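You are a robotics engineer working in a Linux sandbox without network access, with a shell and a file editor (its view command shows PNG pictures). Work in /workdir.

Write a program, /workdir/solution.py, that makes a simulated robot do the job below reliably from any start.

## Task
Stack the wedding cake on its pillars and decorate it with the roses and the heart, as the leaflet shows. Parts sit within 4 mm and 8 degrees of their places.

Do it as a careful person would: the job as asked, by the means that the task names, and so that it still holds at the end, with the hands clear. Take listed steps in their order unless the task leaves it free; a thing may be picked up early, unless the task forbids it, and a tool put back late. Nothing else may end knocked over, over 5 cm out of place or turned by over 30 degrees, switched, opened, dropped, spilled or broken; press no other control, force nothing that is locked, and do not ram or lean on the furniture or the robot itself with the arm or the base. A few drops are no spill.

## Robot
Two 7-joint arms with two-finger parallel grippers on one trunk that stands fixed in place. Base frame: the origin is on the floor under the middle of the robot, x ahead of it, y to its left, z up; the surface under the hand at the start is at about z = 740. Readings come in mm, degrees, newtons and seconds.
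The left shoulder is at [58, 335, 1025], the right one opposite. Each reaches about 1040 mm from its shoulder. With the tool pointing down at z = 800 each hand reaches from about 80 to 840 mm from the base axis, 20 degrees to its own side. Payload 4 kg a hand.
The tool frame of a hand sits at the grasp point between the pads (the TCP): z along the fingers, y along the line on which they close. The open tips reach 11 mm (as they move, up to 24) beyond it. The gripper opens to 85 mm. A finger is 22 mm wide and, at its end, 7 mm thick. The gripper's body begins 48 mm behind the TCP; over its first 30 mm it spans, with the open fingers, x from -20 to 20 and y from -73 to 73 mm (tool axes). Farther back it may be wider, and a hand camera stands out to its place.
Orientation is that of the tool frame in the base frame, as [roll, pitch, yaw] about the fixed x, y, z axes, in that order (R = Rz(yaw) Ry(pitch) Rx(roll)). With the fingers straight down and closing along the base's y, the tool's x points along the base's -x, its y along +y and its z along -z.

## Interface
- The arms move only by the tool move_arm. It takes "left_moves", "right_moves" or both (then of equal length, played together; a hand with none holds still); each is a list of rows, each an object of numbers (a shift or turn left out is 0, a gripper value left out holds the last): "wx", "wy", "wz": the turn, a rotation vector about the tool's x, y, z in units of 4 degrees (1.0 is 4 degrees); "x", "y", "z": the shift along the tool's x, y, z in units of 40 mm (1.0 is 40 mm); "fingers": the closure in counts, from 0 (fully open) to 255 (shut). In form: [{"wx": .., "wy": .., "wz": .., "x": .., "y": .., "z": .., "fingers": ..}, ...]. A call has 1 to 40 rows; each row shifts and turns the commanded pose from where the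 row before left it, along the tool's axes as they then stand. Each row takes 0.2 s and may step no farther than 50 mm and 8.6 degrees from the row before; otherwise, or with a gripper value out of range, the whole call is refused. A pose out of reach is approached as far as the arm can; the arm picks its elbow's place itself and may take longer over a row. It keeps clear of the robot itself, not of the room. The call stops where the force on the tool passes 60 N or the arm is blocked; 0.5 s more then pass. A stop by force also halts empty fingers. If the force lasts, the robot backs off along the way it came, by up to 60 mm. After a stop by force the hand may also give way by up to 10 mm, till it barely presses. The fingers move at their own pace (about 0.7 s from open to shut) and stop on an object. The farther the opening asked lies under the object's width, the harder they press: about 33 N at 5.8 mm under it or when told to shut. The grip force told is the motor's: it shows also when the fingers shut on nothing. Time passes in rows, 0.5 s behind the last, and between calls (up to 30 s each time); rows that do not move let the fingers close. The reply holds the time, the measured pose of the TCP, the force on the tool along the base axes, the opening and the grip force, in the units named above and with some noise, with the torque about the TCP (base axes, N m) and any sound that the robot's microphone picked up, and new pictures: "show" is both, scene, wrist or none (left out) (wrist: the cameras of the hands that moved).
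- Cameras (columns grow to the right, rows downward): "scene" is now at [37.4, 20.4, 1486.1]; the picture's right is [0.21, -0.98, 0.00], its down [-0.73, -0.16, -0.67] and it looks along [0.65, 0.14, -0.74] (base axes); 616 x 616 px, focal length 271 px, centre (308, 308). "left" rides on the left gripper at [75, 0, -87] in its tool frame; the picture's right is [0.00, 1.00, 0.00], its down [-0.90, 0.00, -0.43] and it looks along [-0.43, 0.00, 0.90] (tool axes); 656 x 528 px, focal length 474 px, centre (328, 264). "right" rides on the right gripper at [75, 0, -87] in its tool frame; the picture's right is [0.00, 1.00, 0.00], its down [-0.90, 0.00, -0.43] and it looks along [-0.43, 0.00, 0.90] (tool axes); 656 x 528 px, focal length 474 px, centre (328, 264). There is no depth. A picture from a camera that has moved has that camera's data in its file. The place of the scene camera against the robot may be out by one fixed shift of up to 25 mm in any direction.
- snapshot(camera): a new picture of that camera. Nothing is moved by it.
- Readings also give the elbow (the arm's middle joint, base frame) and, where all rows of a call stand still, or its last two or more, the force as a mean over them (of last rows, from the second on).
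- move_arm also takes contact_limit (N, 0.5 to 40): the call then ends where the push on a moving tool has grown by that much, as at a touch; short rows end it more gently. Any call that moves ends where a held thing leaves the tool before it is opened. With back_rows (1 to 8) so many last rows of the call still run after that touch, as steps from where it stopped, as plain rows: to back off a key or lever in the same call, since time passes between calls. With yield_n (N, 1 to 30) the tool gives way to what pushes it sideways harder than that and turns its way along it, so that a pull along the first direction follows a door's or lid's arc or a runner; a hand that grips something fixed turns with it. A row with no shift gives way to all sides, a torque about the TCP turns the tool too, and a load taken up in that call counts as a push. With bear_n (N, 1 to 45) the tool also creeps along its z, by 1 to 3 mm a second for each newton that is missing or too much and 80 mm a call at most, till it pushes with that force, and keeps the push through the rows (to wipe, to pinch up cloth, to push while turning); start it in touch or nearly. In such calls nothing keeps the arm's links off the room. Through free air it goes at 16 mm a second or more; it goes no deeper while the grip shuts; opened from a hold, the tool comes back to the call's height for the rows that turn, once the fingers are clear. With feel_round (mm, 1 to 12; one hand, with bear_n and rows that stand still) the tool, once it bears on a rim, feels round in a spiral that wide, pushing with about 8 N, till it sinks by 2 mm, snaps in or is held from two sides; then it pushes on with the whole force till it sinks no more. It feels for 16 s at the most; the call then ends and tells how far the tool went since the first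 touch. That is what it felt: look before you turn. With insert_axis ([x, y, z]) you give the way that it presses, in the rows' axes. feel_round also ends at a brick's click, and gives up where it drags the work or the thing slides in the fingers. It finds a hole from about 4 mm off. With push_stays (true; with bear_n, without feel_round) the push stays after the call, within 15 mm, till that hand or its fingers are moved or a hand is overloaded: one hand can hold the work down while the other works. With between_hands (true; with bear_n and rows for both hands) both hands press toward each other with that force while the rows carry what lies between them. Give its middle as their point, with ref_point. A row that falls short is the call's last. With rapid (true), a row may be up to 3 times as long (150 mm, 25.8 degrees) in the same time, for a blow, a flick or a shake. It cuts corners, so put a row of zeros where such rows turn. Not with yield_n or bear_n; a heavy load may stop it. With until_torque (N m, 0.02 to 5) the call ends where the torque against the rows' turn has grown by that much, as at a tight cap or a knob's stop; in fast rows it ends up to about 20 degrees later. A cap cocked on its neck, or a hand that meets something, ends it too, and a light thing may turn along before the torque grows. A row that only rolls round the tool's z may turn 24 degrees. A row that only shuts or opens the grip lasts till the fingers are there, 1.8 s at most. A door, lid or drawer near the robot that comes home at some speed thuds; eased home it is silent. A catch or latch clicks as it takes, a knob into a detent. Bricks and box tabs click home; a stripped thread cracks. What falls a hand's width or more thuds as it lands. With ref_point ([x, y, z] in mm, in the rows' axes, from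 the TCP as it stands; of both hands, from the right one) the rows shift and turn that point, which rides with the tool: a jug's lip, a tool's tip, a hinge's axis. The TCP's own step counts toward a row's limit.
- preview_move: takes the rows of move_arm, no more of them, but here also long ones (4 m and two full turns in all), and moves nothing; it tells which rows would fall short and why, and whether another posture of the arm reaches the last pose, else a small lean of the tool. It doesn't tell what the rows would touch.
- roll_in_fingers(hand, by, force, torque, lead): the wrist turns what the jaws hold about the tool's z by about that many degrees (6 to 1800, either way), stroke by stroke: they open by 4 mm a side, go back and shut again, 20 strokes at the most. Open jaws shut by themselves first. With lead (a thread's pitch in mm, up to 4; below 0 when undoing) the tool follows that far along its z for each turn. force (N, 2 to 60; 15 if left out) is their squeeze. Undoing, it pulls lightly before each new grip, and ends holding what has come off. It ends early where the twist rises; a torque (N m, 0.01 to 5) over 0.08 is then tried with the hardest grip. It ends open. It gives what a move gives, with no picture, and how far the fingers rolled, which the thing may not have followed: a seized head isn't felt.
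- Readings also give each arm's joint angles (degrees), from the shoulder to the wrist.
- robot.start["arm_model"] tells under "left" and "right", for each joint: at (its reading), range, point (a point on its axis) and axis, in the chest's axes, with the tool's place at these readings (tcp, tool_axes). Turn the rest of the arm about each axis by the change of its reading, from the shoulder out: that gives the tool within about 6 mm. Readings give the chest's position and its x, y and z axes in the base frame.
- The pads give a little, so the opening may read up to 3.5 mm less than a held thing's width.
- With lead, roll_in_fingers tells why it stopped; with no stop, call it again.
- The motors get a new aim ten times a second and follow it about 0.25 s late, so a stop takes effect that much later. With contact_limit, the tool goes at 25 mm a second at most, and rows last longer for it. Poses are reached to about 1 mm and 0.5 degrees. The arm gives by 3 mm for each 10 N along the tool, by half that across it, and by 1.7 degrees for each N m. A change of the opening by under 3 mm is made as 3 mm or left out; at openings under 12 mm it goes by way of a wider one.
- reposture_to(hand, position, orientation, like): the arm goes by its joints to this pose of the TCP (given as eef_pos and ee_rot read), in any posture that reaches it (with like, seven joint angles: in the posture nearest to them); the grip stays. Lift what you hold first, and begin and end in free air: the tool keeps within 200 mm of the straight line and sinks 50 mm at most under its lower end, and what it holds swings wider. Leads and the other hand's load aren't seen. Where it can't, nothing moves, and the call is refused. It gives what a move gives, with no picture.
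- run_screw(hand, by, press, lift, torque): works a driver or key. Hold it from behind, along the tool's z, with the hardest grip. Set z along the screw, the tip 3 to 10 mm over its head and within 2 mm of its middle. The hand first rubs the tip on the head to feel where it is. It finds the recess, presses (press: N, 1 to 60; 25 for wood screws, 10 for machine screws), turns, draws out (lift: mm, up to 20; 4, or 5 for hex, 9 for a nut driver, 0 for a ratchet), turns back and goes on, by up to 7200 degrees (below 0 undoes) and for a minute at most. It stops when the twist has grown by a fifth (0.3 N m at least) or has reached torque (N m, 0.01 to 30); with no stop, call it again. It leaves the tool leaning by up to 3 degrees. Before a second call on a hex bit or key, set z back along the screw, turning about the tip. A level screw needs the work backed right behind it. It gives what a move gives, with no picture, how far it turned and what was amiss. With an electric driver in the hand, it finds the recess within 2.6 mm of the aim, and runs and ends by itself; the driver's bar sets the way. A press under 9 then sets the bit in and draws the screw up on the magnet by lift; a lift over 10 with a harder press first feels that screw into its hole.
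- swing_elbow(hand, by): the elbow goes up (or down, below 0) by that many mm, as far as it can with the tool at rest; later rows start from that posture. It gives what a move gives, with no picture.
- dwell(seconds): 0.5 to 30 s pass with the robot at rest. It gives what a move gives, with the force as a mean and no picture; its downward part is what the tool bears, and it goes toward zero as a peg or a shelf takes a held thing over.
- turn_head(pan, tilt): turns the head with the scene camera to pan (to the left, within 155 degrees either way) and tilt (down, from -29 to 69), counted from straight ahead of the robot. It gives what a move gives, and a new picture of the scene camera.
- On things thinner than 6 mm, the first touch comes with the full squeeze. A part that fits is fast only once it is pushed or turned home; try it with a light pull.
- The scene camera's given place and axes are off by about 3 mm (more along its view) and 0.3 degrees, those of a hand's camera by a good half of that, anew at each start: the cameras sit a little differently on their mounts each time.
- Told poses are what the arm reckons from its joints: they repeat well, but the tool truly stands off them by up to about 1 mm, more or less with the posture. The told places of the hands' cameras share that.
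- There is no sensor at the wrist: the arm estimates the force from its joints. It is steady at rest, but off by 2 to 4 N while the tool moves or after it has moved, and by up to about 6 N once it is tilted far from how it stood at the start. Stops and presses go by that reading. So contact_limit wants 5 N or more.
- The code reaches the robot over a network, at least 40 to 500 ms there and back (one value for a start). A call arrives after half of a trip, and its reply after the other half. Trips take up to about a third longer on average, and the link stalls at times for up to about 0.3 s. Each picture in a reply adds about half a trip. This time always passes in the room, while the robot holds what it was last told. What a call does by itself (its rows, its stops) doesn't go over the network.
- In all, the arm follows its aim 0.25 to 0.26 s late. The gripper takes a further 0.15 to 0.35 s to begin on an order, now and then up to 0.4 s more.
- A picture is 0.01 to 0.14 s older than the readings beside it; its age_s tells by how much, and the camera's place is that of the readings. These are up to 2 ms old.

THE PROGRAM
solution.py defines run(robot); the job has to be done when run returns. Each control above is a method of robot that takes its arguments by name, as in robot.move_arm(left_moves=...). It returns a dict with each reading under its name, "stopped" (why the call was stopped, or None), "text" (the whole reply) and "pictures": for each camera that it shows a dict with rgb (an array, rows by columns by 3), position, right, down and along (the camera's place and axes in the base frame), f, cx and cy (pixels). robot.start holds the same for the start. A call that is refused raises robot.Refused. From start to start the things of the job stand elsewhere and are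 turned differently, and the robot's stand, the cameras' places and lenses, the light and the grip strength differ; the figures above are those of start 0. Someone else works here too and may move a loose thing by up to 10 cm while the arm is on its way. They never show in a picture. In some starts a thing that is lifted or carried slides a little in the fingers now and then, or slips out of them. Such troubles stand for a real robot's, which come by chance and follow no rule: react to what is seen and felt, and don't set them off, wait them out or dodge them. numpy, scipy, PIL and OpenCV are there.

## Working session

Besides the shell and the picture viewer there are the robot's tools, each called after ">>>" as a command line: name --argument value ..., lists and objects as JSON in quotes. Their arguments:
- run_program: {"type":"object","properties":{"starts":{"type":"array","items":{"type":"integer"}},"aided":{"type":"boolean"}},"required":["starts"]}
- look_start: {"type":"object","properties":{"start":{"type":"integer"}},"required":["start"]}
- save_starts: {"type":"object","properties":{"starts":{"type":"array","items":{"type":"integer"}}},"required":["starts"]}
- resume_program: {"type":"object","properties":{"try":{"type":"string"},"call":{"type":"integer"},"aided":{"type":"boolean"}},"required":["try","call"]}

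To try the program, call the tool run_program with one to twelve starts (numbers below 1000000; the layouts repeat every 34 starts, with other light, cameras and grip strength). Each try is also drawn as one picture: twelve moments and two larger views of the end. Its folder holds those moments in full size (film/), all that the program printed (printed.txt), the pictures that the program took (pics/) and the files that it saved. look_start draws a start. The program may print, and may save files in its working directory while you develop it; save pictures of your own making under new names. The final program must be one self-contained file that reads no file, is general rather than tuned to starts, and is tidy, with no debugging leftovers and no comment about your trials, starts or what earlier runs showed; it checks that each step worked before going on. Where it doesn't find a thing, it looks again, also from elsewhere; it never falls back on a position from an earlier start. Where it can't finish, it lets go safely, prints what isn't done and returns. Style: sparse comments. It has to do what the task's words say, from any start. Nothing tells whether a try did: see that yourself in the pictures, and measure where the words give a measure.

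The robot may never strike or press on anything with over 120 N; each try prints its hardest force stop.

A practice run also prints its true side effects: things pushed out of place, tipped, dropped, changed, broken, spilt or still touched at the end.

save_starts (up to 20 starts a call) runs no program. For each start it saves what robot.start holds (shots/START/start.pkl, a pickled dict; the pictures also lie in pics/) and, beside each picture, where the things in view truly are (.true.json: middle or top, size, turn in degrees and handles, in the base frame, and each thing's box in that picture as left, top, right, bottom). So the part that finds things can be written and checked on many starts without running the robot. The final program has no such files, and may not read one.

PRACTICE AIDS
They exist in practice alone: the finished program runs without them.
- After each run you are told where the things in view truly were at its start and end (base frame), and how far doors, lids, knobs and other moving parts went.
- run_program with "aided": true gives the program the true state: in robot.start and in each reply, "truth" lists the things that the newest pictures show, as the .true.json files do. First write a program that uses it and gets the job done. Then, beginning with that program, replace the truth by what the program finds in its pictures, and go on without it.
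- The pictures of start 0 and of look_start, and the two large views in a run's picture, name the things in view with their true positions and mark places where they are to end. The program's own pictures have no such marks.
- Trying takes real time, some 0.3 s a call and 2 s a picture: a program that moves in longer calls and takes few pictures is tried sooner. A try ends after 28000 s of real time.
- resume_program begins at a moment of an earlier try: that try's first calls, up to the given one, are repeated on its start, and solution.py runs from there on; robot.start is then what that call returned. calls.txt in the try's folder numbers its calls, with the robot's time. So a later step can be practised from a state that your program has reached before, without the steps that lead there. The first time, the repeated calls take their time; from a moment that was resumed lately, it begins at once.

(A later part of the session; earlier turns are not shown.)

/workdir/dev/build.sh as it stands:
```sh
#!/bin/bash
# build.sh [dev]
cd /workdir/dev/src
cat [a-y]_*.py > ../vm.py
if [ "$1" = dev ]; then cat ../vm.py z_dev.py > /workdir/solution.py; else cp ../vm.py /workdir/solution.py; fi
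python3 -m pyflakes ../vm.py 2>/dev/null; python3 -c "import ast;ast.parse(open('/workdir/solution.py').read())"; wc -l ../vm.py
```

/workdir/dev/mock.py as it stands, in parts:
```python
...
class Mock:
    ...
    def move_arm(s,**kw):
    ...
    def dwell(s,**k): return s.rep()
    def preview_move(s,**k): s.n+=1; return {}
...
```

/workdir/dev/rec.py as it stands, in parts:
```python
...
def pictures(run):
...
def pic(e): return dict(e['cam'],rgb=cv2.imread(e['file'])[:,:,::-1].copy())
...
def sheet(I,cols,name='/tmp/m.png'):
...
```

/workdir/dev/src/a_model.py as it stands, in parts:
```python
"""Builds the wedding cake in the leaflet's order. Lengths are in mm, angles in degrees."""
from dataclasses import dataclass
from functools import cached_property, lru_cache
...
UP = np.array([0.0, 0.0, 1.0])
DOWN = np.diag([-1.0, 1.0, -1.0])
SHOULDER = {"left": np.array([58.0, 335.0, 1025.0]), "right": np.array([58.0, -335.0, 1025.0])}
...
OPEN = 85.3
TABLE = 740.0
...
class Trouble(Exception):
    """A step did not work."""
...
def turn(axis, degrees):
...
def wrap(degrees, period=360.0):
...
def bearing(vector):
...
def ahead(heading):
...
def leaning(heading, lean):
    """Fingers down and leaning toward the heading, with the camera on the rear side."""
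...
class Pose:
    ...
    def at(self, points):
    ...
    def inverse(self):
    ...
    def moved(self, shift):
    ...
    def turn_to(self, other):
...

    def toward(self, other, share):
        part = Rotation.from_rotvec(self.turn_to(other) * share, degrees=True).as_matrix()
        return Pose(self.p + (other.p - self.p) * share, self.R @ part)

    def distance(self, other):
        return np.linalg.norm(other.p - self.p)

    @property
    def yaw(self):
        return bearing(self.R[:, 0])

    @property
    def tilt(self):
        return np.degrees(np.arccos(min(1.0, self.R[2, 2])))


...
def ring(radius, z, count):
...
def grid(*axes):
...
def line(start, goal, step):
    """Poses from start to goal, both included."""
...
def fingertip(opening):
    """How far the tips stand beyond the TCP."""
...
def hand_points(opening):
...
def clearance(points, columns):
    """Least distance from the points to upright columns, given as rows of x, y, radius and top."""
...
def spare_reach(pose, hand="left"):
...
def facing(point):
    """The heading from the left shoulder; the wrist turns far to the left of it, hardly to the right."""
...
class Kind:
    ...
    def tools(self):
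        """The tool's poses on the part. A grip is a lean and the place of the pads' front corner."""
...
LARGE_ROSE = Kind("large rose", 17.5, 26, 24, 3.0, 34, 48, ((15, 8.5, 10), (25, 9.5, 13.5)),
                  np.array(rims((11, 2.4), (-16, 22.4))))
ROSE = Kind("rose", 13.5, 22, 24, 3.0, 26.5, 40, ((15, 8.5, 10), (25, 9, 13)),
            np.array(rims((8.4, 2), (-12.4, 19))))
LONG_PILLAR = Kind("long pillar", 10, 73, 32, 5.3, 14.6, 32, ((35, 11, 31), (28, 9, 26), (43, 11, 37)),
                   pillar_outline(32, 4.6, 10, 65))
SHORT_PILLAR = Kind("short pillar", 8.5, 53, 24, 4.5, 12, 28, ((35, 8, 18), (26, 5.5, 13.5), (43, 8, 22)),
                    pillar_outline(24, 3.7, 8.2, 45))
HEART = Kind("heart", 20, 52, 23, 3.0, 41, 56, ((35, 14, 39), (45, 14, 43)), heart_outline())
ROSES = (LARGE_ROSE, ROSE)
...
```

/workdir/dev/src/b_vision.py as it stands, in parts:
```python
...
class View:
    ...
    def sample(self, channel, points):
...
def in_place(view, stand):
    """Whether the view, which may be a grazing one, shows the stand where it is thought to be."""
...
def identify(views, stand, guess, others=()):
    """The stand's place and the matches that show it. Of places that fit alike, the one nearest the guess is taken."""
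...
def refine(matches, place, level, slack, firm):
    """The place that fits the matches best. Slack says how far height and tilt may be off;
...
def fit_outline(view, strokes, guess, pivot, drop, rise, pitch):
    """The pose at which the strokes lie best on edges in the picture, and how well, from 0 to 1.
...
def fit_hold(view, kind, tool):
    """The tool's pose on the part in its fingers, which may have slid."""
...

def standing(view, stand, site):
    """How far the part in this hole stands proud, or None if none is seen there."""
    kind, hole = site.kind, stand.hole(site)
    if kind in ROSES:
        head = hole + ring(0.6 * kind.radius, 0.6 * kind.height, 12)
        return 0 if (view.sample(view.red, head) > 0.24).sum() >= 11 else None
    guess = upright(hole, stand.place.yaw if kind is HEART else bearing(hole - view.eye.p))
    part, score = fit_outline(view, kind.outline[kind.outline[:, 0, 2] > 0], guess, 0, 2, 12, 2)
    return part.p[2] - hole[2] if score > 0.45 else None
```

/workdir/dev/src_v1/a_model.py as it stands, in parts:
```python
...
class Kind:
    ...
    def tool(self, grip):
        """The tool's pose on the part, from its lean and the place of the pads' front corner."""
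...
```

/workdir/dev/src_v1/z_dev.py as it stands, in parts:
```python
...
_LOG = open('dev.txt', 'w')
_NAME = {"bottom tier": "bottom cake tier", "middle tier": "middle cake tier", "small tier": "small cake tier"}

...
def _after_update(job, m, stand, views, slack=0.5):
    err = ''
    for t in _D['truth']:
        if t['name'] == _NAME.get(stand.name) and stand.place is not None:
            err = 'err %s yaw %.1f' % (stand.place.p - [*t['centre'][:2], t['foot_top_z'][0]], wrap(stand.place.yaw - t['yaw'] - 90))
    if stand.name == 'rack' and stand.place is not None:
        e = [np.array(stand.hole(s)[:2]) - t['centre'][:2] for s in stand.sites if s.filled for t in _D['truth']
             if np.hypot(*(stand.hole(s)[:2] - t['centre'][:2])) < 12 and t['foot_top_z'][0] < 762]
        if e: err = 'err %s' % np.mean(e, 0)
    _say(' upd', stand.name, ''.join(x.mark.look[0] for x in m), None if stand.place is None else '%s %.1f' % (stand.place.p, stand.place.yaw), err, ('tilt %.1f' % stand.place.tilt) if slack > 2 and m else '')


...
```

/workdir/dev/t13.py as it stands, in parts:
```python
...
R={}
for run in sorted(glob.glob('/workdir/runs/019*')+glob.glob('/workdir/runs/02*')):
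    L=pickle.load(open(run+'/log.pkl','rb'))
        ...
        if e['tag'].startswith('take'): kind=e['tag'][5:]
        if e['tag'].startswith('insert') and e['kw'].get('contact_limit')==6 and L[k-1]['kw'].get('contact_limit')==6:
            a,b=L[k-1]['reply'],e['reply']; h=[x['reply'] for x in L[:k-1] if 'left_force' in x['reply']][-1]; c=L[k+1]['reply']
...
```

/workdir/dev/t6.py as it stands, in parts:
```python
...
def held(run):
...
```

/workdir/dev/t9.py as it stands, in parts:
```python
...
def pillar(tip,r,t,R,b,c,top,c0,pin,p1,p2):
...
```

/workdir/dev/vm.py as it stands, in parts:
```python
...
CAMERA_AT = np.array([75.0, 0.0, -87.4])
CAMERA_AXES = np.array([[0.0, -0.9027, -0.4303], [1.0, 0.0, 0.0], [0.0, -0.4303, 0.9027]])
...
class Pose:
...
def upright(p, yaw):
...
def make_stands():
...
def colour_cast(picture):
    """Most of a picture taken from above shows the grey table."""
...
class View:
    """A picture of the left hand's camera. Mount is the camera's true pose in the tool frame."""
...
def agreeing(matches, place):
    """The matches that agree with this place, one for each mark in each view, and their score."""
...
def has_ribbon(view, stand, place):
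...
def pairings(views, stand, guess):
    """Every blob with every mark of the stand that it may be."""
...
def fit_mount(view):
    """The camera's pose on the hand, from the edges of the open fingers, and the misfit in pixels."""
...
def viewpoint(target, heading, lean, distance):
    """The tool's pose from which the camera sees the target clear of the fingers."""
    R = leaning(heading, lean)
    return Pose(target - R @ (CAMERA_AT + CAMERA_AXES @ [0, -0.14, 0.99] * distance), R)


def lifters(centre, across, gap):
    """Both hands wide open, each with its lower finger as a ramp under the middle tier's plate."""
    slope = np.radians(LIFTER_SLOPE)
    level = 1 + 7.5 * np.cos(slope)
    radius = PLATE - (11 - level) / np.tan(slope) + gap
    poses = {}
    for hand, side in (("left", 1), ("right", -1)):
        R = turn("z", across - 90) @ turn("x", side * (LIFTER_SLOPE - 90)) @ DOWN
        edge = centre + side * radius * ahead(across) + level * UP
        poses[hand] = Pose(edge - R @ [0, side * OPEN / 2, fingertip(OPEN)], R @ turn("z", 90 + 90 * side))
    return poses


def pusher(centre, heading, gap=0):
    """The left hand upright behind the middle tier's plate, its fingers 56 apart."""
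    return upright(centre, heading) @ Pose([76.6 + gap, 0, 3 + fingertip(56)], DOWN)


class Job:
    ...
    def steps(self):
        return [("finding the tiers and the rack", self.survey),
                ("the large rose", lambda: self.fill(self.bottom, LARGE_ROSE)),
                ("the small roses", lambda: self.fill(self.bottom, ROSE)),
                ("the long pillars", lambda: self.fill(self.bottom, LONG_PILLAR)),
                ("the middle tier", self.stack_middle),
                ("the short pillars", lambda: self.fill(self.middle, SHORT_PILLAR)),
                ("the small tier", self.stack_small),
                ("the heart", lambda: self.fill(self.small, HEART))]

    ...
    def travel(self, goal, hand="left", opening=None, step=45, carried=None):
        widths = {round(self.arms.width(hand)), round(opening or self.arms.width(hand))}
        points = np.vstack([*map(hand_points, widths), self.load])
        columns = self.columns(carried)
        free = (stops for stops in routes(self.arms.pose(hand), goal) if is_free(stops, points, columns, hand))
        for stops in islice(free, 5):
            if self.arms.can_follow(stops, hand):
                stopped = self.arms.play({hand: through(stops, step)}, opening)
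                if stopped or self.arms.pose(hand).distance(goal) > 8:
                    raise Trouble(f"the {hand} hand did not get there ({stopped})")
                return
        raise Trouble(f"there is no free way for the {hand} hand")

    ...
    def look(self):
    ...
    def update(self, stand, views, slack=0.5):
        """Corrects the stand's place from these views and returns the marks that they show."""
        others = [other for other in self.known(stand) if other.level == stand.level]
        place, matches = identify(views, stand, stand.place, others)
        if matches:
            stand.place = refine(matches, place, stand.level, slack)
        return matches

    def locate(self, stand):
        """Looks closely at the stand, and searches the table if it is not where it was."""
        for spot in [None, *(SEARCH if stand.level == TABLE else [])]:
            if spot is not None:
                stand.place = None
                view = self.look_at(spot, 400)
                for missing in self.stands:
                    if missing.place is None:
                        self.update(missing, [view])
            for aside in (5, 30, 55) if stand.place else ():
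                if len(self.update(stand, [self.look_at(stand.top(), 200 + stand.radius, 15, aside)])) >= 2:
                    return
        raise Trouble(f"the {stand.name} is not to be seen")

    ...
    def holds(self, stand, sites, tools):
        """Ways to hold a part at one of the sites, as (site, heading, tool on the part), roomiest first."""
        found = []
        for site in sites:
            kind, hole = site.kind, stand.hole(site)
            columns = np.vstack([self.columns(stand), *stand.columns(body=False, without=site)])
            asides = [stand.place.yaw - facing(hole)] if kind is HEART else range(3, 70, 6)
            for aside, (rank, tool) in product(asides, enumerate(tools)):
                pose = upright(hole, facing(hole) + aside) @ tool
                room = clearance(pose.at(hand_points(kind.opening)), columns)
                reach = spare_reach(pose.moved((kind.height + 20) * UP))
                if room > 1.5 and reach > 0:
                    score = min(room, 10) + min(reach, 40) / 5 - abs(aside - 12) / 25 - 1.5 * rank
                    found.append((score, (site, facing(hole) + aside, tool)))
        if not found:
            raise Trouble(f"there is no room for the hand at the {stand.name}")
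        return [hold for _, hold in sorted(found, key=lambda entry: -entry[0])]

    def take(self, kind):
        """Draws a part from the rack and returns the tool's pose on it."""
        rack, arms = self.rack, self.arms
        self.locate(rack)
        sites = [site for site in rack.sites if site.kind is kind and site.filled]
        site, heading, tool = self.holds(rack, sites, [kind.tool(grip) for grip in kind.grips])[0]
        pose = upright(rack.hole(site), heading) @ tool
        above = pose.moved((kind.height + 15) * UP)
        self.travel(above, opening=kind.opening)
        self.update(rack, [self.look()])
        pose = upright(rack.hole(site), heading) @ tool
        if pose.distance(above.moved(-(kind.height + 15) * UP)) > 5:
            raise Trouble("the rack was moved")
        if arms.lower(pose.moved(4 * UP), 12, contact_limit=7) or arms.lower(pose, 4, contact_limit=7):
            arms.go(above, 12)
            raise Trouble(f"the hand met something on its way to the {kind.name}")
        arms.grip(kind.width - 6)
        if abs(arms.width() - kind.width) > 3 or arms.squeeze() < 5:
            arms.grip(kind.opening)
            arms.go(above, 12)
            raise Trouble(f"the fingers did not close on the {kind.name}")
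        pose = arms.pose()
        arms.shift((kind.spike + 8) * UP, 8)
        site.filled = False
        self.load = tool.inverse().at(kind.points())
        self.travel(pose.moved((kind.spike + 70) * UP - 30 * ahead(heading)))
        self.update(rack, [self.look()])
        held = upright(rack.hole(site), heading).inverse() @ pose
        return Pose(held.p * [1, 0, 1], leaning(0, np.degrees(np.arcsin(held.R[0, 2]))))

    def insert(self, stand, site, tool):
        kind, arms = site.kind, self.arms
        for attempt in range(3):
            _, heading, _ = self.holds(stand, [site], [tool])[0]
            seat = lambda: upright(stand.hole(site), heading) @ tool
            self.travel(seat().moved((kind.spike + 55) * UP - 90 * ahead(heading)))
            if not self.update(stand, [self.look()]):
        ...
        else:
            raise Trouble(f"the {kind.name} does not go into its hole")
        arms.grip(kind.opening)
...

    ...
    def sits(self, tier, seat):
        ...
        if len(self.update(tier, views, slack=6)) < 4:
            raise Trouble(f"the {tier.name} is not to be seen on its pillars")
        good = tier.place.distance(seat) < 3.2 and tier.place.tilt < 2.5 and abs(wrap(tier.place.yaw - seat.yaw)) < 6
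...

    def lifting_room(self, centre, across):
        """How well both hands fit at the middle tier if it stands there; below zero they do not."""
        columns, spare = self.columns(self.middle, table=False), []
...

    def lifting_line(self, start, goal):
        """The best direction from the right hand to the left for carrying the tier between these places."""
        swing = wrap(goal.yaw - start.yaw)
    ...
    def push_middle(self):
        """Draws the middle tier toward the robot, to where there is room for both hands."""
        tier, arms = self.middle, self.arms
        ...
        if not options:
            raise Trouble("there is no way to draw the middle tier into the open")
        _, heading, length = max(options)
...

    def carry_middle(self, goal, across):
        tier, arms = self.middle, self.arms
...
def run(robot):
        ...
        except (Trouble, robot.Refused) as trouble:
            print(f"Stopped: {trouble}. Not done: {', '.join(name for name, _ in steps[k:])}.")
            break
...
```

```bash
cd /workdir/dev; grep -h "upd rack" ../runs/019*/dev.txt ../runs/02*/dev.txt | awk '{print ($5 ~ /^[drg]+$/) ? length($5) : 0}' | sort -n | uniq -c | tr '\n' ' '; echo; cat > t12.py <<'E'
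from rec import *
import vm,sys
I=[]
for run in sys.argv[1:]:
    E=pictures('/workdir/runs/'+run); cast=colour_cast(pic(E[0])); mount,_=fit_mount(View(pic(E[0]),Pose(CAMERA_AT,CAMERA_AXES),cast))
    out=[]; TT={}
    for k,e in enumerate(E):
        for x in e['truth'] or []: TT[x['name']]=x
        t=e['tag'].split(' ')[0]
        if t not in('carry_middle','stack_small'): continue
        S=make_stands(); st=S[0 if t[0]=='c' else 1]; held=S[1 if t[0]=='c' else 2]
        for s in st.sites: s.filled=True
        T=TT[st.name.replace('tier','cake tier')]; H=TT[held.name.replace('tier','cake tier')]
        v=View(pic(e),mount,cast)
        if np.linalg.norm(np.array(H['centre'][:2])-T['centre'][:2])>20 or np.linalg.norm(v.tool.p-H['centre'])>90: continue
        st.place=upright([*T['centre'][:2],T['foot_top_z'][0]],T['yaw']+90)
        m=pairings([v],st,st.place); a=agreeing(m,st.place)[0] if m else []
        hp=upright([*H['centre'][:2],H['centre'][2]-held.height/2],0)
        out.append(f"{t[0]}{e['n']} z{H['foot_top_z'][0]:.0f} {''.join(x.mark.look[0] for x in a)}{'R' if has_ribbon(v,st,st.place) else ''} held{has_ribbon(v,held,hp):d}")
        if len(I)<6: I.append(cv2.resize(cv2.imread(e['file']),None,fx=.5,fy=.5))
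    print(run[-7:],' | '.join(out))
sheet(I,3)
E
python3 t12.py $(cd ../runs; ls -d 019* 020* 021* | grep -v 36)
```

```text
     78 0      38 1      81 2     131 3     278 4     163 5      35 6      56 7      35 8      29 9      39 10      19 11      15 12      12 13 
_start1 c296 z889  held1 | c298 z887  held1 | s431 z1010 gR held1 | s433 z998 gR held1
_start2 c290 z889 r held1 | c292 z887 r held1 | s422 z1010 gR held1 | s424 z999 gR held1
_start3 c299 z892 r held1 | c301 z887 r held1 | s431 z1010 gR held1 | s433 z998 gR held1
_start4 c285 z895 r held1 | c287 z887 r held1 | s416 z1009 ggR held1 | s418 z998 ggR held1
start10 c290 z889 r held1 | c292 z887 r held1 | s422 z1010 gR held1 | s424 z998 gR held1
start11 c299 z892 r held1 | c301 z887 r held1 | s431 z1010 gR held1 | s433 z998 gR held1
start12 c285 z894 r held1 | c287 z887 r held1
_start5 c285 z895 r held1 | c287 z887 r held1 | s416 z1005 gR held1 | s418 z998 gR held1
_start6 c294 z895 r held1 | c296 z887  held1 | s426 z1010 gR held1 | s428 z999 gR held1
_start7 c295 z888 r held1 | c297 z887 r held1 | s427 z1010 gR held1 | s429 z998 gR held1
_start8 c299 z893 r held1 | c301 z887 r held1 | s433 z1010 ggR held1 | s435 z998 ggR held1
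_start9 c290 z894 r held1 | c292 z887 r held1 | s421 z1010 gR held1 | s423 z998 gR held1
start13 
start14 c290 z892 r held1 | c292 z887 r held1 | s422 z1010 gR held1 | s424 z998 gR held1
start15 c286 z895 r held1 | c288 z887 r held1 | s418 z1010 gR held1 | s420 z999 gR held1
start16 c299 z890 r held1 | c301 z887 r held1 | s431 z1010 gR held1 | s433 z998 gR held1
start17 c282 z893 r held1 | c284 z887 r held1 | s414 z1010 gR held1 | s416 z998 gR held1
start18 
start19 c289 z889 r held1 | c291 z887 r held1 | s421 z1010 ggR held1 | s423 z998 ggR held1
start34 c290 z889 r held1 | c292 z887 r held1 | s422 z1007 ggR held1 | s424 z998 ggR held1
start35 c302 z890 r held1 | c304 z887 r held1 | s437 z1010 gR held1 | s439 z998 gR held1
start37 c299 z892 r held1 | c301 z887 r held1 | s431 z1005 gR held1 | s433 z998 gR held1
start38 c285 z895 r held1 | c287 z887  held1 | s416 z1009 gR held1 | s418 z998 gR held1
```

View /tmp/m.png

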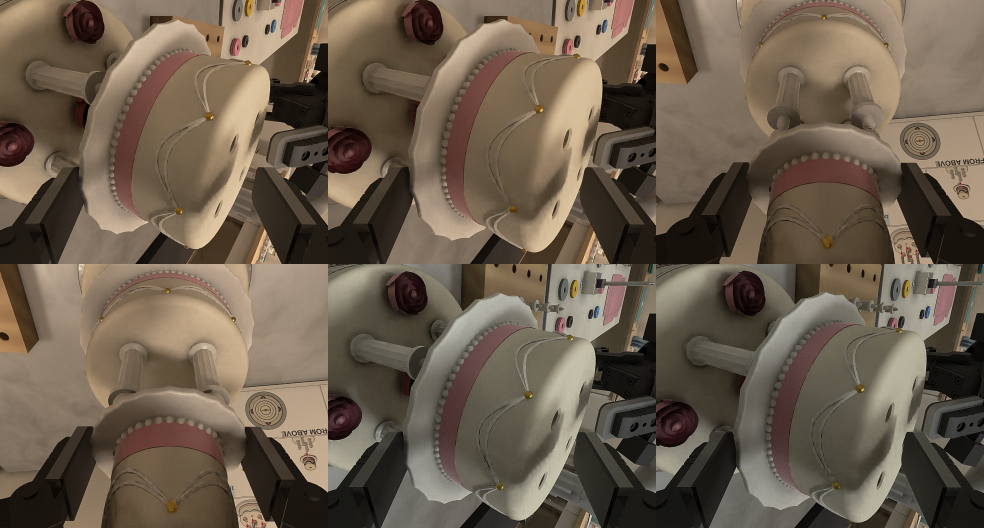

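```bash
cd /workdir/dev; python3 - <<'E'
import glob,re,collections
C=collections.Counter()
for f in glob.glob('/workdir/runs/019*/dev.txt')+glob.glob('/workdir/runs/02*/dev.txt'):
    tag='';k=0
    for l in open(f):
        if '==' in l: tag=l.split('==')[1].strip();k=0
        m=re.match(r'.*upd (\w+)( tier)? (\w*) ',l)
        if m and (tag.startswith('take') or tag.startswith('insert')):
            k+=1
            if len(m[3])<2 and k<=3: C[tag.split(' ')[0],tag[:18] if tag[0]=='t' else m[1],m[1],k,len(m[3])]+=1
for k,v in sorted(C.items()): print(k,v)
E
```

```text
('insert', 'small', 'small', 1, 0) 1
('insert', 'small', 'small', 1, 1) 19
('insert', 'small', 'small', 2, 1) 5
('insert', 'small', 'small', 3, 1) 1
('take', 'take long pillar', 'rack', 2, 0) 32
('take', 'take long pillar', 'rack', 2, 1) 16
('take', 'take long pillar', 'rack', 3, 0) 16
('take', 'take long pillar', 'rack', 3, 1) 19
('take', 'take rose', 'rack', 2, 1) 2
('take', 'take short pillar', 'rack', 2, 1) 1
```

```bash
cd /workdir/dev; python3 - <<'E'
p='src/b_vision.py'; s=open(p).read()
s=s[:s.index('def standing(')]+'''def standing(view, stand, site):
    """Whether a part is seen to stand in this hole."""
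    kind, hole = site.kind, stand.hole(site)
    if kind in ROSES:
        return (view.sample(view.red, hole + ring(0.6 * kind.radius, 0.6 * kind.height, 12)) > 0.24).sum() >= 11
    guess = upright(hole, stand.place.yaw if kind is HEART else bearing(hole - view.eye.p))
    return fit_outline(view, kind.outline[kind.outline[:, 0, 2] > 0], guess, 0, 2, 5, 2)[1] > 0.45
'''
open(p,'w').write(s)
E
cat > src/c_moving.py <<'E'


# Moving

POSTURE = [-5, 18, -35, 85, 10, 84, 147]
PLATE = 71.3
LIFTER_SLOPE = 35


def row(a, b):
    values = [*(a.R.T @ (b.p - a.p) / 40), *(a.turn_to(b) / 4)]
    return dict(zip(("x", "y", "z", "wx", "wy", "wz"), map(float, values)))


def rows(path):
    return [row(a, b) for a, b in zip(path, path[1:])]


def closure(opening):
    return int(np.clip(round((OPEN - opening) / OPEN * 255), 0, 255))


def through(stops, step):
    return stops[:1] + [pose for a, b in zip(stops, stops[1:]) for pose in line(a, b, step)[1:]]


def routes(start, goal):
    """Ways from start to goal, shortest first: straight, or raised and drawn back toward the robot."""
    found = []
    for rise, back, late in product((0, 40, 90, 150, 220, 300, 380), (0, 70, 150, 240), (False, True)):
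        level = min(start.p[2], goal.p[2]) + rise
        limit = max(max(start.p[0], goal.p[0]) - back, 330)
        first, last = (Pose([min(end.p[0], limit), end.p[1], max(end.p[2], level)], end.R) for end in (start, goal))
        stops = [start, first, last, goal]
        if late:
            stops[1:3] = Pose([*start.p[:2], first.p[2]], start.R), first, last, Pose([*goal.p[:2], last.p[2]], goal.R)
        stops = stops[:1] + [b for a, b in zip(stops, stops[1:]) if a.distance(b) > 0 or a.R is not b.R]
        found.append((sum(a.distance(b) + 10 for a, b in zip(stops, stops[1:])), stops))
    return [stops for _, stops in sorted(dict(found).items())]


def is_free(stops, points, columns, hand):
    """Whether the route is in reach and keeps a margin, which may shrink toward its ends."""
    ends = [(end, clearance(end.at(points), columns)) for end in (stops[0], stops[-1])]
    reach = min(12, *(spare_reach(end, hand) for end, _ in ends))
    for pose in through(stops, 14)[1:-1]:
        margin = min(22, *(room + 0.15 * pose.distance(end) - 1 for end, room in ends))
        if spare_reach(pose, hand) < reach or clearance(pose.at(points), columns) < margin:
            return False
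    return True


class Arms:
    """The robot's controls. Moves return why they were stopped, or None."""

    def __init__(self, robot):
        self.robot, self.state = robot, robot.start

    def pose(self, hand="left"):
        return Pose(self.state[f"{hand}_eef_pos"], turn("xyz", self.state[f"{hand}_ee_rot"]))

    def width(self, hand="left"):
        return self.state[f"{hand}_grip_width"]

    def play(self, paths, opening=None, **options):
        moves = {f"{hand}_moves": rows(path) + [{}] * 3 for hand, path in paths.items()}
        first = next(iter(moves.values()))
        if opening is not None:
            first[0]["fingers"] = closure(opening)
        for k in range(0, len(first), 40):
            self.state = self.robot.move_arm(**{name: part[k:k + 40] for name, part in moves.items()}, **options)
            if self.state["stopped"]:
                break
        return self.state["stopped"]

    def go(self, goal, step, hand="left", **options):
        return self.play({hand: line(self.pose(hand), goal, step)}, **options)

    def shift(self, by, step, hand="left", **options):
        return self.go(self.pose(hand).moved(by), step, hand, **options)

    def lower(self, goal, step, point=(0, 0, 0), hand="left", **options):
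        """Brings a point of the tool over its goal and then straight there. The wrist, which has play, keeps still."""
        pose = self.pose(hand)
        way = goal.at(point) - pose.at(point)
        over = pose.moved([way[0], way[1], np.clip(way[2], -1, 1)])
        return self.play({hand: through([pose, over, pose.moved(way)], step)}, **options)

    def grip(self, opening):
        self.state = self.robot.move_arm(left_moves=[{"fingers": closure(opening)}])

    def wait(self, seconds):
        self.state = self.robot.dwell(seconds=seconds)

    def reposture(self, pose, hand):
        orientation = Rotation.from_matrix(pose.R).as_euler("xyz", degrees=True)
        self.state = self.robot.reposture_to(hand=hand, position=pose.p.tolist(), orientation=orientation.tolist(),
                                             like=POSTURE)

    def can_follow(self, stops, hand):
        reply = self.robot.preview_move(**{f"{hand}_moves": rows(stops)})
        return f"{hand} hand would fall short" not in reply

    def picture(self):
        return self.robot.snapshot(camera="left")["pictures"]["left"]


class Lifters:
    """Both hands wide open, each with its lower finger as a ramp under the middle tier's plate.
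    Across is the direction from the right hand to the left, and gap how far each is drawn back."""

    def __init__(self, centre, across, gap):
        self.centre, self.across, self.gap = centre, across, gap

    def poses(self):
        slope = np.radians(LIFTER_SLOPE)
        level = 1 + 7.5 * np.cos(slope)
        radius = PLATE - (11 - level) / np.tan(slope) + self.gap
        poses = {}
        for hand, side in (("left", 1), ("right", -1)):
            R = turn("z", self.across - 90) @ turn("x", side * (LIFTER_SLOPE - 90)) @ DOWN
            edge = self.centre + side * radius * ahead(self.across) + level * UP
            poses[hand] = Pose(edge - R @ [0, side * OPEN / 2, fingertip(OPEN)], R @ turn("z", 90 + 90 * side))
        return poses

    def move(self, arms, centre, gap, step, across=None, **options):
        a, b = np.r_[self.centre, self.across, self.gap], np.r_[centre, across or self.across, gap]
        count = int(np.ceil(1.6 * max(np.linalg.norm(b - a) / step, 2)))
        shares = (1 - np.cos(np.linspace(0, np.pi, count + 1))) / 2
        poses = [Lifters(q[:3], *q[3:]).poses() for q in a + shares[:, None] * (b - a)]
        stopped = arms.play({hand: [pose[hand] for pose in poses] for hand in SHOULDER}, **options)
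        self.centre, self.across, self.gap = b[:3], *b[3:]
        if stopped:
            self.centre = self.centre + arms.pose().p - poses[-1]["left"].p
        return stopped
E
cat > src/d_job.py <<'E'


# The job

TRIES = 7
PARKED = {"right": Pose([330, -450, 1100], DOWN), "left": Pose([380, 340, 1140], DOWN)}
SEARCH = [np.array([x, y, TABLE + 50]) for x, y in
          ((600, -80), (620, 420), (620, 180), (720, 380), (460, 420), (460, 150), (460, -120), (720, 80), (640, 540))]
# Columns that stand for the leaflets behind the work and the kit to its left.
KEEP_OUT = [*((855, y, 60, TABLE + 250) for y in range(-100, 650, 50)),
            *((x, y, 45, TABLE + top) for x in range(550, 780, 40) for y, top in ((660, 45), (695, 125)))]
SMALL_GRIP = Pose([0, 0, 12.5] - leaning(0, 15) @ [0, 0, 7.8], leaning(0, 15))
SMALL_WIDTH = 74.5


def viewpoint(target, heading, lean, distance):
    """The tool's pose from which the camera sees the target clear of the fingers."""
    R = leaning(heading, lean)
    return Pose(target - R @ (CAMERA_AT + CAMERA_AXES @ [0, -0.14, 0.99] * distance), R)


def pusher(centre, heading, gap=0):
    """The left hand upright behind the middle tier's plate, its fingers 56 apart."""
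    return upright(centre, heading) @ Pose([76.6 + gap, 0, 3 + fingertip(56)], DOWN)


def beneath(place):
    """Where the lifters are clear of the middle tier's plate."""
    return place.p - (4 if place.p[2] > TABLE + 5 else 0) * UP


@dataclass
class Hold:
    """The tool's pose on what it holds, points on that thing's outside, and the hole that it came from."""
    tool: Pose
    points: np.ndarray
    home: Site = None


class Job:
    def __init__(self, robot):
        self.arms, self.troubles = Arms(robot), (Trouble, robot.Refused)
        self.bottom, self.middle, self.small, self.rack = self.stands = make_stands()
        self.mount = Pose(CAMERA_AT, CAMERA_AXES)
        self.cast = colour_cast(robot.start["pictures"]["left"])
        self.hold = None

    def steps(self):
        return [("finding the tiers and the rack", lambda: self.persist(self.survey)),
                ("the large rose", lambda: self.fill(self.bottom, LARGE_ROSE)),
                ("the small roses", lambda: self.fill(self.bottom, ROSE)),
                ("the long pillars", lambda: self.fill(self.bottom, LONG_PILLAR)),
                ("the middle tier", lambda: self.persist(self.stack_middle)),
                ("the short pillars", lambda: self.fill(self.middle, SHORT_PILLAR)),
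                ("the small tier", lambda: self.persist(self.stack_small)),
                ("the heart", lambda: self.fill(self.small, HEART))]

    def persist(self, step, *arguments):
        """Tries a step till it works, each time anew from the parking places."""
        for _ in range(TRIES - 1):
            try:
                return step(*arguments)
            except self.troubles as trouble:
                print(f"Trying again: {trouble}.")
                self.withdraw()
        step(*arguments)

    # Getting about

    def known(self, but=None):
        return [stand for stand in self.stands if stand.place and stand is not but]

    def columns(self, but=None, table=True):
        found = [column for stand in self.known(but) for column in stand.columns()]
        return np.array(found + KEEP_OUT + [(0, 0, 5000, TABLE if table else 0)])

    def travel(self, goal, hand="left", opening=None, step=45, carried=None):
        widths = {round(self.arms.width(hand)), round(opening or self.arms.width(hand))}
        load = [self.hold.tool.inverse().at(self.hold.points)] if self.hold and hand == "left" else []
        points, columns = np.vstack([*map(hand_points, widths), *load]), self.columns(carried)
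        free = (stops for stops in routes(self.arms.pose(hand), goal) if is_free(stops, points, columns, hand))
        for stops in islice(free, 5):
            if self.arms.can_follow(stops, hand):
                stopped = self.arms.play({hand: through(stops, step)}, opening)
                if stopped or self.arms.pose(hand).distance(goal) > 8:
                    raise Trouble(f"the {hand} hand did not get there ({stopped})")
                return
        raise Trouble(f"there is no free way for the {hand} hand")

    def withdraw(self):
        """Raises the hands off the work and parks them."""
        away = [hand for hand, parked in PARKED.items() if self.arms.pose(hand).distance(parked) > 8]
        for hand in away:
            self.arms.shift(90 * UP, 15, hand)
        for hand in away:
            with suppress(*self.troubles):
                self.travel(PARKED[hand], hand)
                self.arms.reposture(PARKED[hand], hand)

    # Looking

    def look(self):
        return View(self.arms.picture(), self.mount, self.cast)

    def look_at(self, target, distance, lean=10, aside=5):
        poses = [viewpoint(target, facing(target) + aside, lean + more, distance) for more in range(0, 50, 4)]
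        self.travel(next((pose for pose in poses if spare_reach(pose) > 20), poses[-1]))
        return self.look()

    def update(self, stand, views, slack=0.5):
        """Corrects the stand's place from these views and returns the marks that they show."""
        others = [other for other in self.known(stand) if other.level == stand.level]
        place, matches = identify(views, stand, stand.place, others)
        if matches:
            firm = slack < 1 and stand.place is not None and place.near(stand.place)
            stand.place = refine(matches, stand.place if firm else place, stand.level, slack, firm)
        return matches

    def confirm(self, stand, view):
        """Corrects the stand's place from a close view, which has to show it about where it was."""
        before = stand.place
        if not self.update(stand, [view]) or not stand.place.near(before):
            raise Trouble(f"the {stand.name} is not where it was")

    def inspect(self, stand):
        views = (self.look_at(stand.top(), 200 + stand.radius, 15, aside) for aside in (5, 30, 55))
        return stand.place is not None and any(len(self.update(stand, [view])) >= 2 for view in views)

    def locate(self, stand):
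        """Looks closely at the stand, and searches for it if it is not where it was."""
        if self.inspect(stand):
            return
        if stand.place and self.update(stand, [self.look_at(stand.top(), 380)]) and self.inspect(stand):
            return
        for spot in SEARCH if stand.level == TABLE else []:
            stand.place = None
            view = self.look_at(spot, 400)
            for missing in self.stands:
                if missing.place is None:
                    self.update(missing, [view])
            if self.inspect(stand):
                return
        raise Trouble(f"the {stand.name} is not to be seen")

    def calibrate(self):
        """Finds how the hand camera sits on its mount."""
        for spot in SEARCH:
            mount, misfit = fit_mount(self.look())
            if misfit < 0.8 and np.linalg.norm(mount.p - CAMERA_AT) < 6:
                self.mount = mount
                return
            self.look_at(spot, 400)
        raise Trouble("the camera does not see the fingers clearly")

    def survey(self):
        for hand, parked in PARKED.items():
            self.arms.reposture(parked, hand)
        self.calibrate()
        self.update(self.bottom, [View(self.arms.robot.start["pictures"]["left"], self.mount, self.cast)])
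        for stand in (self.bottom, self.rack, self.middle, self.small):
            self.locate(stand)

    # Roses, pillars and the heart

    def best_hold(self, stand, sites, tools):
        """The roomiest way to hold a part at one of the sites: site, heading and the tool's pose on the part."""
        found = []
        for site in sites:
            kind, hole = site.kind, stand.hole(site)
            columns = np.vstack([self.columns(stand), *stand.columns(body=False, without=site)])
            asides = [stand.place.yaw - facing(hole)] if kind is HEART else range(3, 70, 6)
            for aside, (rank, tool) in product(asides, enumerate(tools)):
                pose = upright(hole, facing(hole) + aside) @ tool
                room = clearance(pose.at(hand_points(kind.opening)), columns)
                reach = spare_reach(pose.moved((kind.height + 20) * UP))
                if room > 1.5 and reach > 0:
                    score = min(room, 10) + min(reach, 40) / 5 - abs(aside - 12) / 25 - 1.5 * rank
                    found.append((score, (site, facing(hole) + aside, tool)))
        if not found:
            raise Trouble(f"there is no room for the hand at the {stand.name}")
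        return max(found, key=lambda entry: entry[0])[1]

    def holding(self, kind):
        return -4 < self.arms.width() - kind.width < 7

    def look_at_held(self):
        """Takes a picture, and from it how the part now sits in the fingers."""
        kind, view = self.hold.home.kind, self.look()
        if not self.holding(kind):
            raise Trouble(f"the {kind.name} has left the fingers")
        self.hold.tool = fit_hold(view, kind, self.hold.tool)
        return view

    def take(self, kind):
        """Draws a part from the rack."""
        def gripping(up):
            return upright(rack.hole(site) + up * UP, heading) @ tool

        rack, arms = self.rack, self.arms
        self.locate(rack)
        sites = [site for site in rack.sites if site.kind is kind and site.filled]
        site, heading, tool = self.best_hold(rack, sites, kind.tools())
        self.travel(gripping(kind.height + 15), opening=kind.opening)
        before = rack.place
        if self.update(rack, [self.look()]) and not rack.place.near(before):
            raise Trouble("the rack is not where it was")
        if arms.lower(gripping(4), 12, contact_limit=7) or arms.lower(gripping(0), 4, contact_limit=7):
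            raise Trouble(f"the hand met something on its way to the {kind.name}")
        arms.grip(kind.width - 6)
        if abs(arms.width() - kind.width) > 3:
            arms.grip(kind.opening)
            raise Trouble(f"the fingers did not close on the {kind.name}")
        pose = arms.pose()
        held = upright(rack.hole(site), heading).inverse() @ pose
        tool = Pose(held.p * [1, 0, 1], leaning(0, np.degrees(np.arcsin(held.R[0, 2]))))
        self.hold, site.filled = Hold(tool, kind.points(), site), False
        arms.shift((kind.spike + 70) * UP, 10)
        self.look_at_held()

    def insert(self, stand, site):
        """Sets the held part into the hole and lets go."""
        def placing(up, back=0, aside=0):
            return upright(stand.hole(site), heading) @ Pose([-back, aside, up]) @ self.hold.tool

        kind, arms = site.kind, self.arms
        _, heading, _ = self.best_hold(stand, [site], [self.hold.tool])
        self.travel(placing(kind.spike + 55, 90, 25 if kind is HEART else 0))
        if not self.update(stand, [self.look_at_held()]):
            self.locate(stand)
            raise Trouble(f"the {stand.name} is not where it was")
        for back in (0, 0, 2, -2):
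            tool = self.hold.tool
            self.travel(placing(kind.spike + 20))
            self.confirm(stand, self.look_at_held())
            tip = tool.inverse().at([0, 0, -kind.spike])
            if self.hold.tool is not tool:
                continue
            for up, step in ((kind.spike + 3, 5), (kind.spike - 5, 1.5), (1, 4)):
                if arms.lower(placing(up, back), step, tip, contact_limit=6):
                    break
            if arms.pose().p[2] - placing(0).p[2] < kind.spike - 10:
                break
            arms.shift(20 * UP, 8)
        else:
            raise Trouble(f"the {kind.name} does not go into its hole")
        arms.grip(kind.opening)
        site.filled = True
        arms.go(placing(kind.height + 15), 12)
        if not standing(self.look(), stand, site):
            raise Trouble(f"the {kind.name} is not seen in its hole")
        self.hold = None

    def trace(self, stand, site):
        """Looks for a part that has left the fingers: in its hole, and where it came from."""
        for owner, hole in ((stand, site), (self.rack, self.hold.home)):
            target = owner.hole(hole) + hole.kind.height / 2 * UP
            hole.filled = any(standing(self.look_at(target, 220, 30, aside), owner, hole) for aside in (5, 25, 45))
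            if hole.filled:
                self.hold = None
                return
        raise Trouble(f"the {site.kind.name} is lost")

    def fill_site(self, stand, site):
        if self.hold and not self.holding(site.kind):
            self.trace(stand, site)
        if not site.filled:
            if not self.hold:
                self.take(site.kind)
            self.insert(stand, site)

    def fill(self, stand, kind):
        sites = [site for site in stand.sites if site.kind is kind]
        for site in sorted(sites, key=lambda site: -np.linalg.norm((stand.hole(site) - SHOULDER["left"])[:2])):
            self.persist(self.fill_site, stand, site)

    # The tiers

    def seat_on(self, stand, pillar):
        return stand.place @ Pose([0, 0, stand.height + pillar.height - 8])

    def check_seat(self, tier, seat):
        """Looks from two sides whether the tier sits on its pillars."""
        tier.level = seat.p[2]
        views = [self.look_at(tier.top(), 200, lean, aside) for lean, aside in ((30, 50), (25, 5))]
        if len(self.update(tier, views, slack=6)) < 4 and not self.inspect(tier):
            tier.place, tier.level = None, TABLE
            raise Trouble(f"the {tier.name} is not to be seen on its pillars")
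        if tier.place.distance(seat) > 3.2 or tier.place.tilt > 2.5 or abs(wrap(tier.place.yaw - seat.yaw)) > 6:
            raise Trouble(f"the {tier.name} does not sit on its pillars")
        tier.place = upright([*tier.place.p[:2], seat.p[2]], tier.place.yaw)

    def lifting_room(self, centre, across):
        """How well both hands fit at the middle tier if it stands there; below zero they do not."""
        columns, spare = self.columns(self.middle, table=False), []
        for gap, up in ((0, 0), (15, 0), (30, 80)):
            for hand, pose in Lifters(centre + up * UP, across, gap).poses().items():
                spare += [spare_reach(pose, hand) - 12, clearance(pose.at(hand_points(OPEN)), columns) - 10]
        return min(spare)

    def lifting_line(self, start, goal):
        """The best direction from the right hand to the left for carrying the tier between these places."""
        swing = wrap(goal.yaw - start.yaw)
        best = (-np.inf, None)
        for across in range(65, 116, 5):
            room = min(self.lifting_room(start.p, across), self.lifting_room(goal.p, across + swing))
            if room > 0 and 65 <= across + swing <= 115:
                best = max(best, (min(room, 25) - abs(across + swing / 2 - 88) / 3, across))
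        return best[1]

    def push_middle(self):
        """Draws the middle tier toward the robot, to where there is room for both hands."""
        tier, arms = self.middle, self.arms
        centre, columns = tier.place.p, self.columns(tier, table=False)
        options = []
        for aside, length in product(range(3, 75, 6), range(30, 300, 15)):
            heading = facing(centre) + aside
            goal = centre - length * ahead(heading)
            if goal[0] < 370 or heading < facing(goal) + 2:
                continue
            start = pusher(centre, heading, 6)
            way = np.linspace(centre, goal, 12)
            room = min(clearance(start.at(hand_points(56)), columns), clearance(way, columns) - PLATE,
                       spare_reach(start.moved(80 * UP)))
            ease = min(self.lifting_room(goal, across) for across in (75, 100)) if room > 3 else 0
            if ease > 0:
                options.append((min(room, 15) + min(ease, 20) / 2 - length / 20, heading, length))
        if not options:
            raise Trouble("there is no way to draw the middle tier into the open")
        _, heading, length = max(options)
        self.travel(pusher(centre, heading, 6).moved(80 * UP), opening=56)
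        for up in (55, 25, 0):
            self.confirm(tier, self.look())
            if arms.lower(pusher(tier.place.p, heading, 6).moved(up * UP), 4, contact_limit=7):
                raise Trouble("the hand met something behind the middle tier")
        tier.place = tier.place.moved(-length * ahead(heading))
        arms.go(pusher(tier.place.p, heading), 6)
        arms.go(pusher(tier.place.p, heading, 8), 8)
        arms.shift(80 * UP, 20)

    def reach_under_middle(self, across):
        tier, arms = self.middle, self.arms
        hands = Lifters(tier.place.p + 80 * UP, across, 30)
        self.travel(Pose(hands.poses()["left"].p + 40 * UP, leaning(100, 0)), opening=OPEN)
        for hand, pose in hands.poses().items():
            self.travel(pose, hand, OPEN)
        if tier.level == TABLE:
            self.confirm(tier, self.look())
        for up, gap in ((58, 26), (38, 22), (20, 17), (4, 12)):
            stopped = hands.move(arms, beneath(tier.place) + up * UP, gap, 4, contact_limit=7)
            if stopped or not in_place(self.look(), tier):
                hands.move(arms, hands.centre + 10 * UP, gap + 8, 6)
                raise Trouble("the middle tier is not where it was")
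        hands.centre = beneath(tier.place)
        for hand, pose in hands.poses().items():
            arms.lower(pose, 3, (0, -OPEN / 2, 11), hand)
        return hands

    def carry_middle(self, goal, across):
        """Lifts the tier between both hands and sets it down at the goal, or back if something is amiss."""
        def over(place):
            return hands.move(arms, [*place.p[:2], top], -1, 12, across + wrap(place.yaw - start.yaw))

        def carried():
            view = self.look()
            roses = [site for site in self.bottom.sites if site.kind is ROSE]
            on_cake = hands.centre[2] > TABLE + 100 and np.linalg.norm((hands.centre - self.bottom.place.p)[:2]) < 10
            return (has_ribbon(view, tier, Pose(hands.centre))
                    and (not on_cake or any(standing(view, self.bottom, site) for site in roses)))

        tier, arms = self.middle, self.arms
        hands = self.reach_under_middle(across)
        start = tier.place
        top = max(start.p[2], goal.p[2]) + 22
        hands.move(arms, hands.centre, -1, 2)
        hands.move(arms, start.p + 12 * UP, -1, 2)
        arrived = not over(start) and carried() and not over(goal) and carried()
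        if not arrived:
            over(start)
        tier.place = goal if arrived else start
        hands.move(arms, tier.place.p + 10 * UP, -1, 4 if arrived else 12)
        hands.move(arms, beneath(tier.place), -1, 2, **{} if arrived else {"contact_limit": 8})
        hands.move(arms, hands.centre, 14, 3)
        if not arrived:
            raise Trouble("the middle tier was not carried to its place")
        self.travel(PARKED["right"], "right")
        self.travel(Pose([450, 420, max(1000, top + 150)], leaning(100, 0)))

    def stack_middle(self):
        tier = self.middle
        for _ in range(4):
            for stand in (self.bottom, self.small, tier) if tier.level == TABLE else ():
                self.locate(stand)
            seat = self.seat_on(self.bottom, LONG_PILLAR)
            turned = upright(tier.place.p, seat.yaw)
            if across := self.lifting_line(tier.place, seat):
                self.carry_middle(seat, across)
                return self.check_seat(tier, seat)
            if abs(wrap(seat.yaw - tier.place.yaw)) > 8 and (across := self.lifting_line(tier.place, turned)):
                self.carry_middle(turned, across)
            else:
                self.push_middle()
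        raise Trouble("there is no room for both hands at the middle tier")

    def small_heading(self, seat):
        """The roomiest side from which to take the small tier, such that the wrist can also set it down."""
        tier, options = self.small, []
        swing = wrap(seat.yaw - tier.place.yaw)
        columns = self.columns(tier, table=False) if tier.level == TABLE else np.array(KEEP_OUT)
        for more in range(6, 100, 6):
            heading = max(facing(tier.place.p), facing(seat.p) - swing) + more
            poses = [upright(place.p, heading + turned) @ Pose([-back, 0, up]) @ SMALL_GRIP
                     for place, turned, back, up in ((tier.place, 0, 0, 0), (tier.place, 0, 45, 0), (seat, swing, 0, 30))]
            room = min(*(clearance(pose.at(hand_points(OPEN)), columns) for pose in poses[:2]), *map(spare_reach, poses))
            if room > 3:
                options.append((min(room, 15) - more / 10, heading))
        if not options:
            raise Trouble("there is no room for the hand at the small tier")
        return max(options)[1]

    def take_small(self, heading):
        """Takes the small tier by its plate, with a squeeze too light to mark it."""
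        def gripping(back, up):
            return upright(tier.place.p, heading) @ Pose([-back, 0, up]) @ SMALL_GRIP

        tier, arms = self.small, self.arms
        self.travel(gripping(70, 70), opening=OPEN)
        for back, up in ((70, 45), (58, 25), (45, 6), (28, 0), (4, 0), (0, 0)):
            if up > 20 and tier.level == TABLE:
                self.confirm(tier, self.look())
            elif back > 0 and not in_place(self.look(), tier):
                raise Trouble("the small tier is not where it was")
            if arms.lower(gripping(back, up), 4, contact_limit=7):
                raise Trouble("the hand met something on its way to the small tier")
        for _ in range(4):
            arms.grip(SMALL_WIDTH)
            arms.wait(1.5)
            if arms.width() < SMALL_WIDTH + 2:
                break
            arms.grip(OPEN)
        pose = arms.pose()
        self.hold = Hold(upright(tier.place.p, tier.place.yaw).inverse() @ pose,
                         np.vstack([ring(41, 0, 16), ring(41, 14, 16)]))
        arms.shift(24 * UP, 4)
        if not self.holding_small():
            arms.lower(pose, 3, contact_limit=7)
            arms.grip(OPEN)
            self.hold = None
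            raise Trouble("the small tier did not come up with the hand")

    def holding_small(self):
        return has_ribbon(self.look(), self.small, self.arms.pose() @ self.hold.tool.inverse())

    def set_small_down(self, place):
        arms, pose = self.arms, place @ self.hold.tool
        arms.lower(pose.moved(12 * UP), 5)
        arms.lower(pose.moved(0.5 * UP), 2)
        arms.grip(OPEN)
        self.hold, self.small.place = None, place
        arms.shift(-45 * ahead(pose.yaw + 180), 8)

    def stack_small(self):
        tier = self.small
        for stand in (self.middle, tier) if tier.level == TABLE else ():
            self.locate(stand)
        seat = self.seat_on(self.middle, SHORT_PILLAR)
        self.take_small(self.small_heading(seat))
        try:
            self.travel((seat @ self.hold.tool).moved(30 * UP), step=15, carried=tier)
            if not self.holding_small() or not in_place(self.look(), self.middle):
                raise Trouble("the small tier is not over its pillars")
        except self.troubles:
            self.put_small_back()
            raise
        self.set_small_down(seat)
        self.check_seat(tier, seat)

    def put_small_back(self):
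        tier = self.small
        if self.holding_small():
            self.travel((tier.place @ self.hold.tool).moved(30 * UP), step=15, carried=tier)
            self.set_small_down(tier.place)
        self.hold = None

    # The end

    def leave(self):
        """Returns what is still in the fingers to the rack, or lays it on the table, and parks the hands."""
        self.withdraw()
        if self.hold and self.hold.home and self.holding(self.hold.home.kind):
            with suppress(*self.troubles):
                self.insert(self.rack, self.hold.home)
            self.withdraw()
        if self.hold and (not self.hold.home or self.holding(self.hold.home.kind)):
            columns = self.columns(table=False)
            spot = max(grid([400], range(0, 400, 50), [TABLE]), key=lambda spot: clearance(spot[None], columns))
            with suppress(*self.troubles):
                self.travel(upright(spot + 70 * UP, facing(spot) + 10) @ self.hold.tool, step=15)
                self.arms.shift(-70 * UP, 3, contact_limit=6)
                self.arms.grip(OPEN)
            self.hold = None
            self.withdraw()


def run(robot):
    job = Job(robot)
    steps = job.steps()
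    for k, (_, step) in enumerate(steps):
        try:
            step()
        except job.troubles as trouble:
            print(f"Stopped: {trouble}. Not done: {', '.join(name for name, _ in steps[k:])}.")
            break
    job.leave()
E
python3 - <<'E'
p='/workdir/dev/src/a_model.py'; s=open(p).read()
s=s.replace('from dataclasses import','from contextlib import suppress\nfrom dataclasses import')
s=s.replace('''    @property
    def yaw(self):''','''    def near(self, other):
        return self.distance(other) < 5 and abs(wrap(self.yaw - other.yaw)) < 6

    @property
    def yaw(self):''')
open(p,'w').write(s)
E
./build.sh
```

```text
1182 ../vm.py
```

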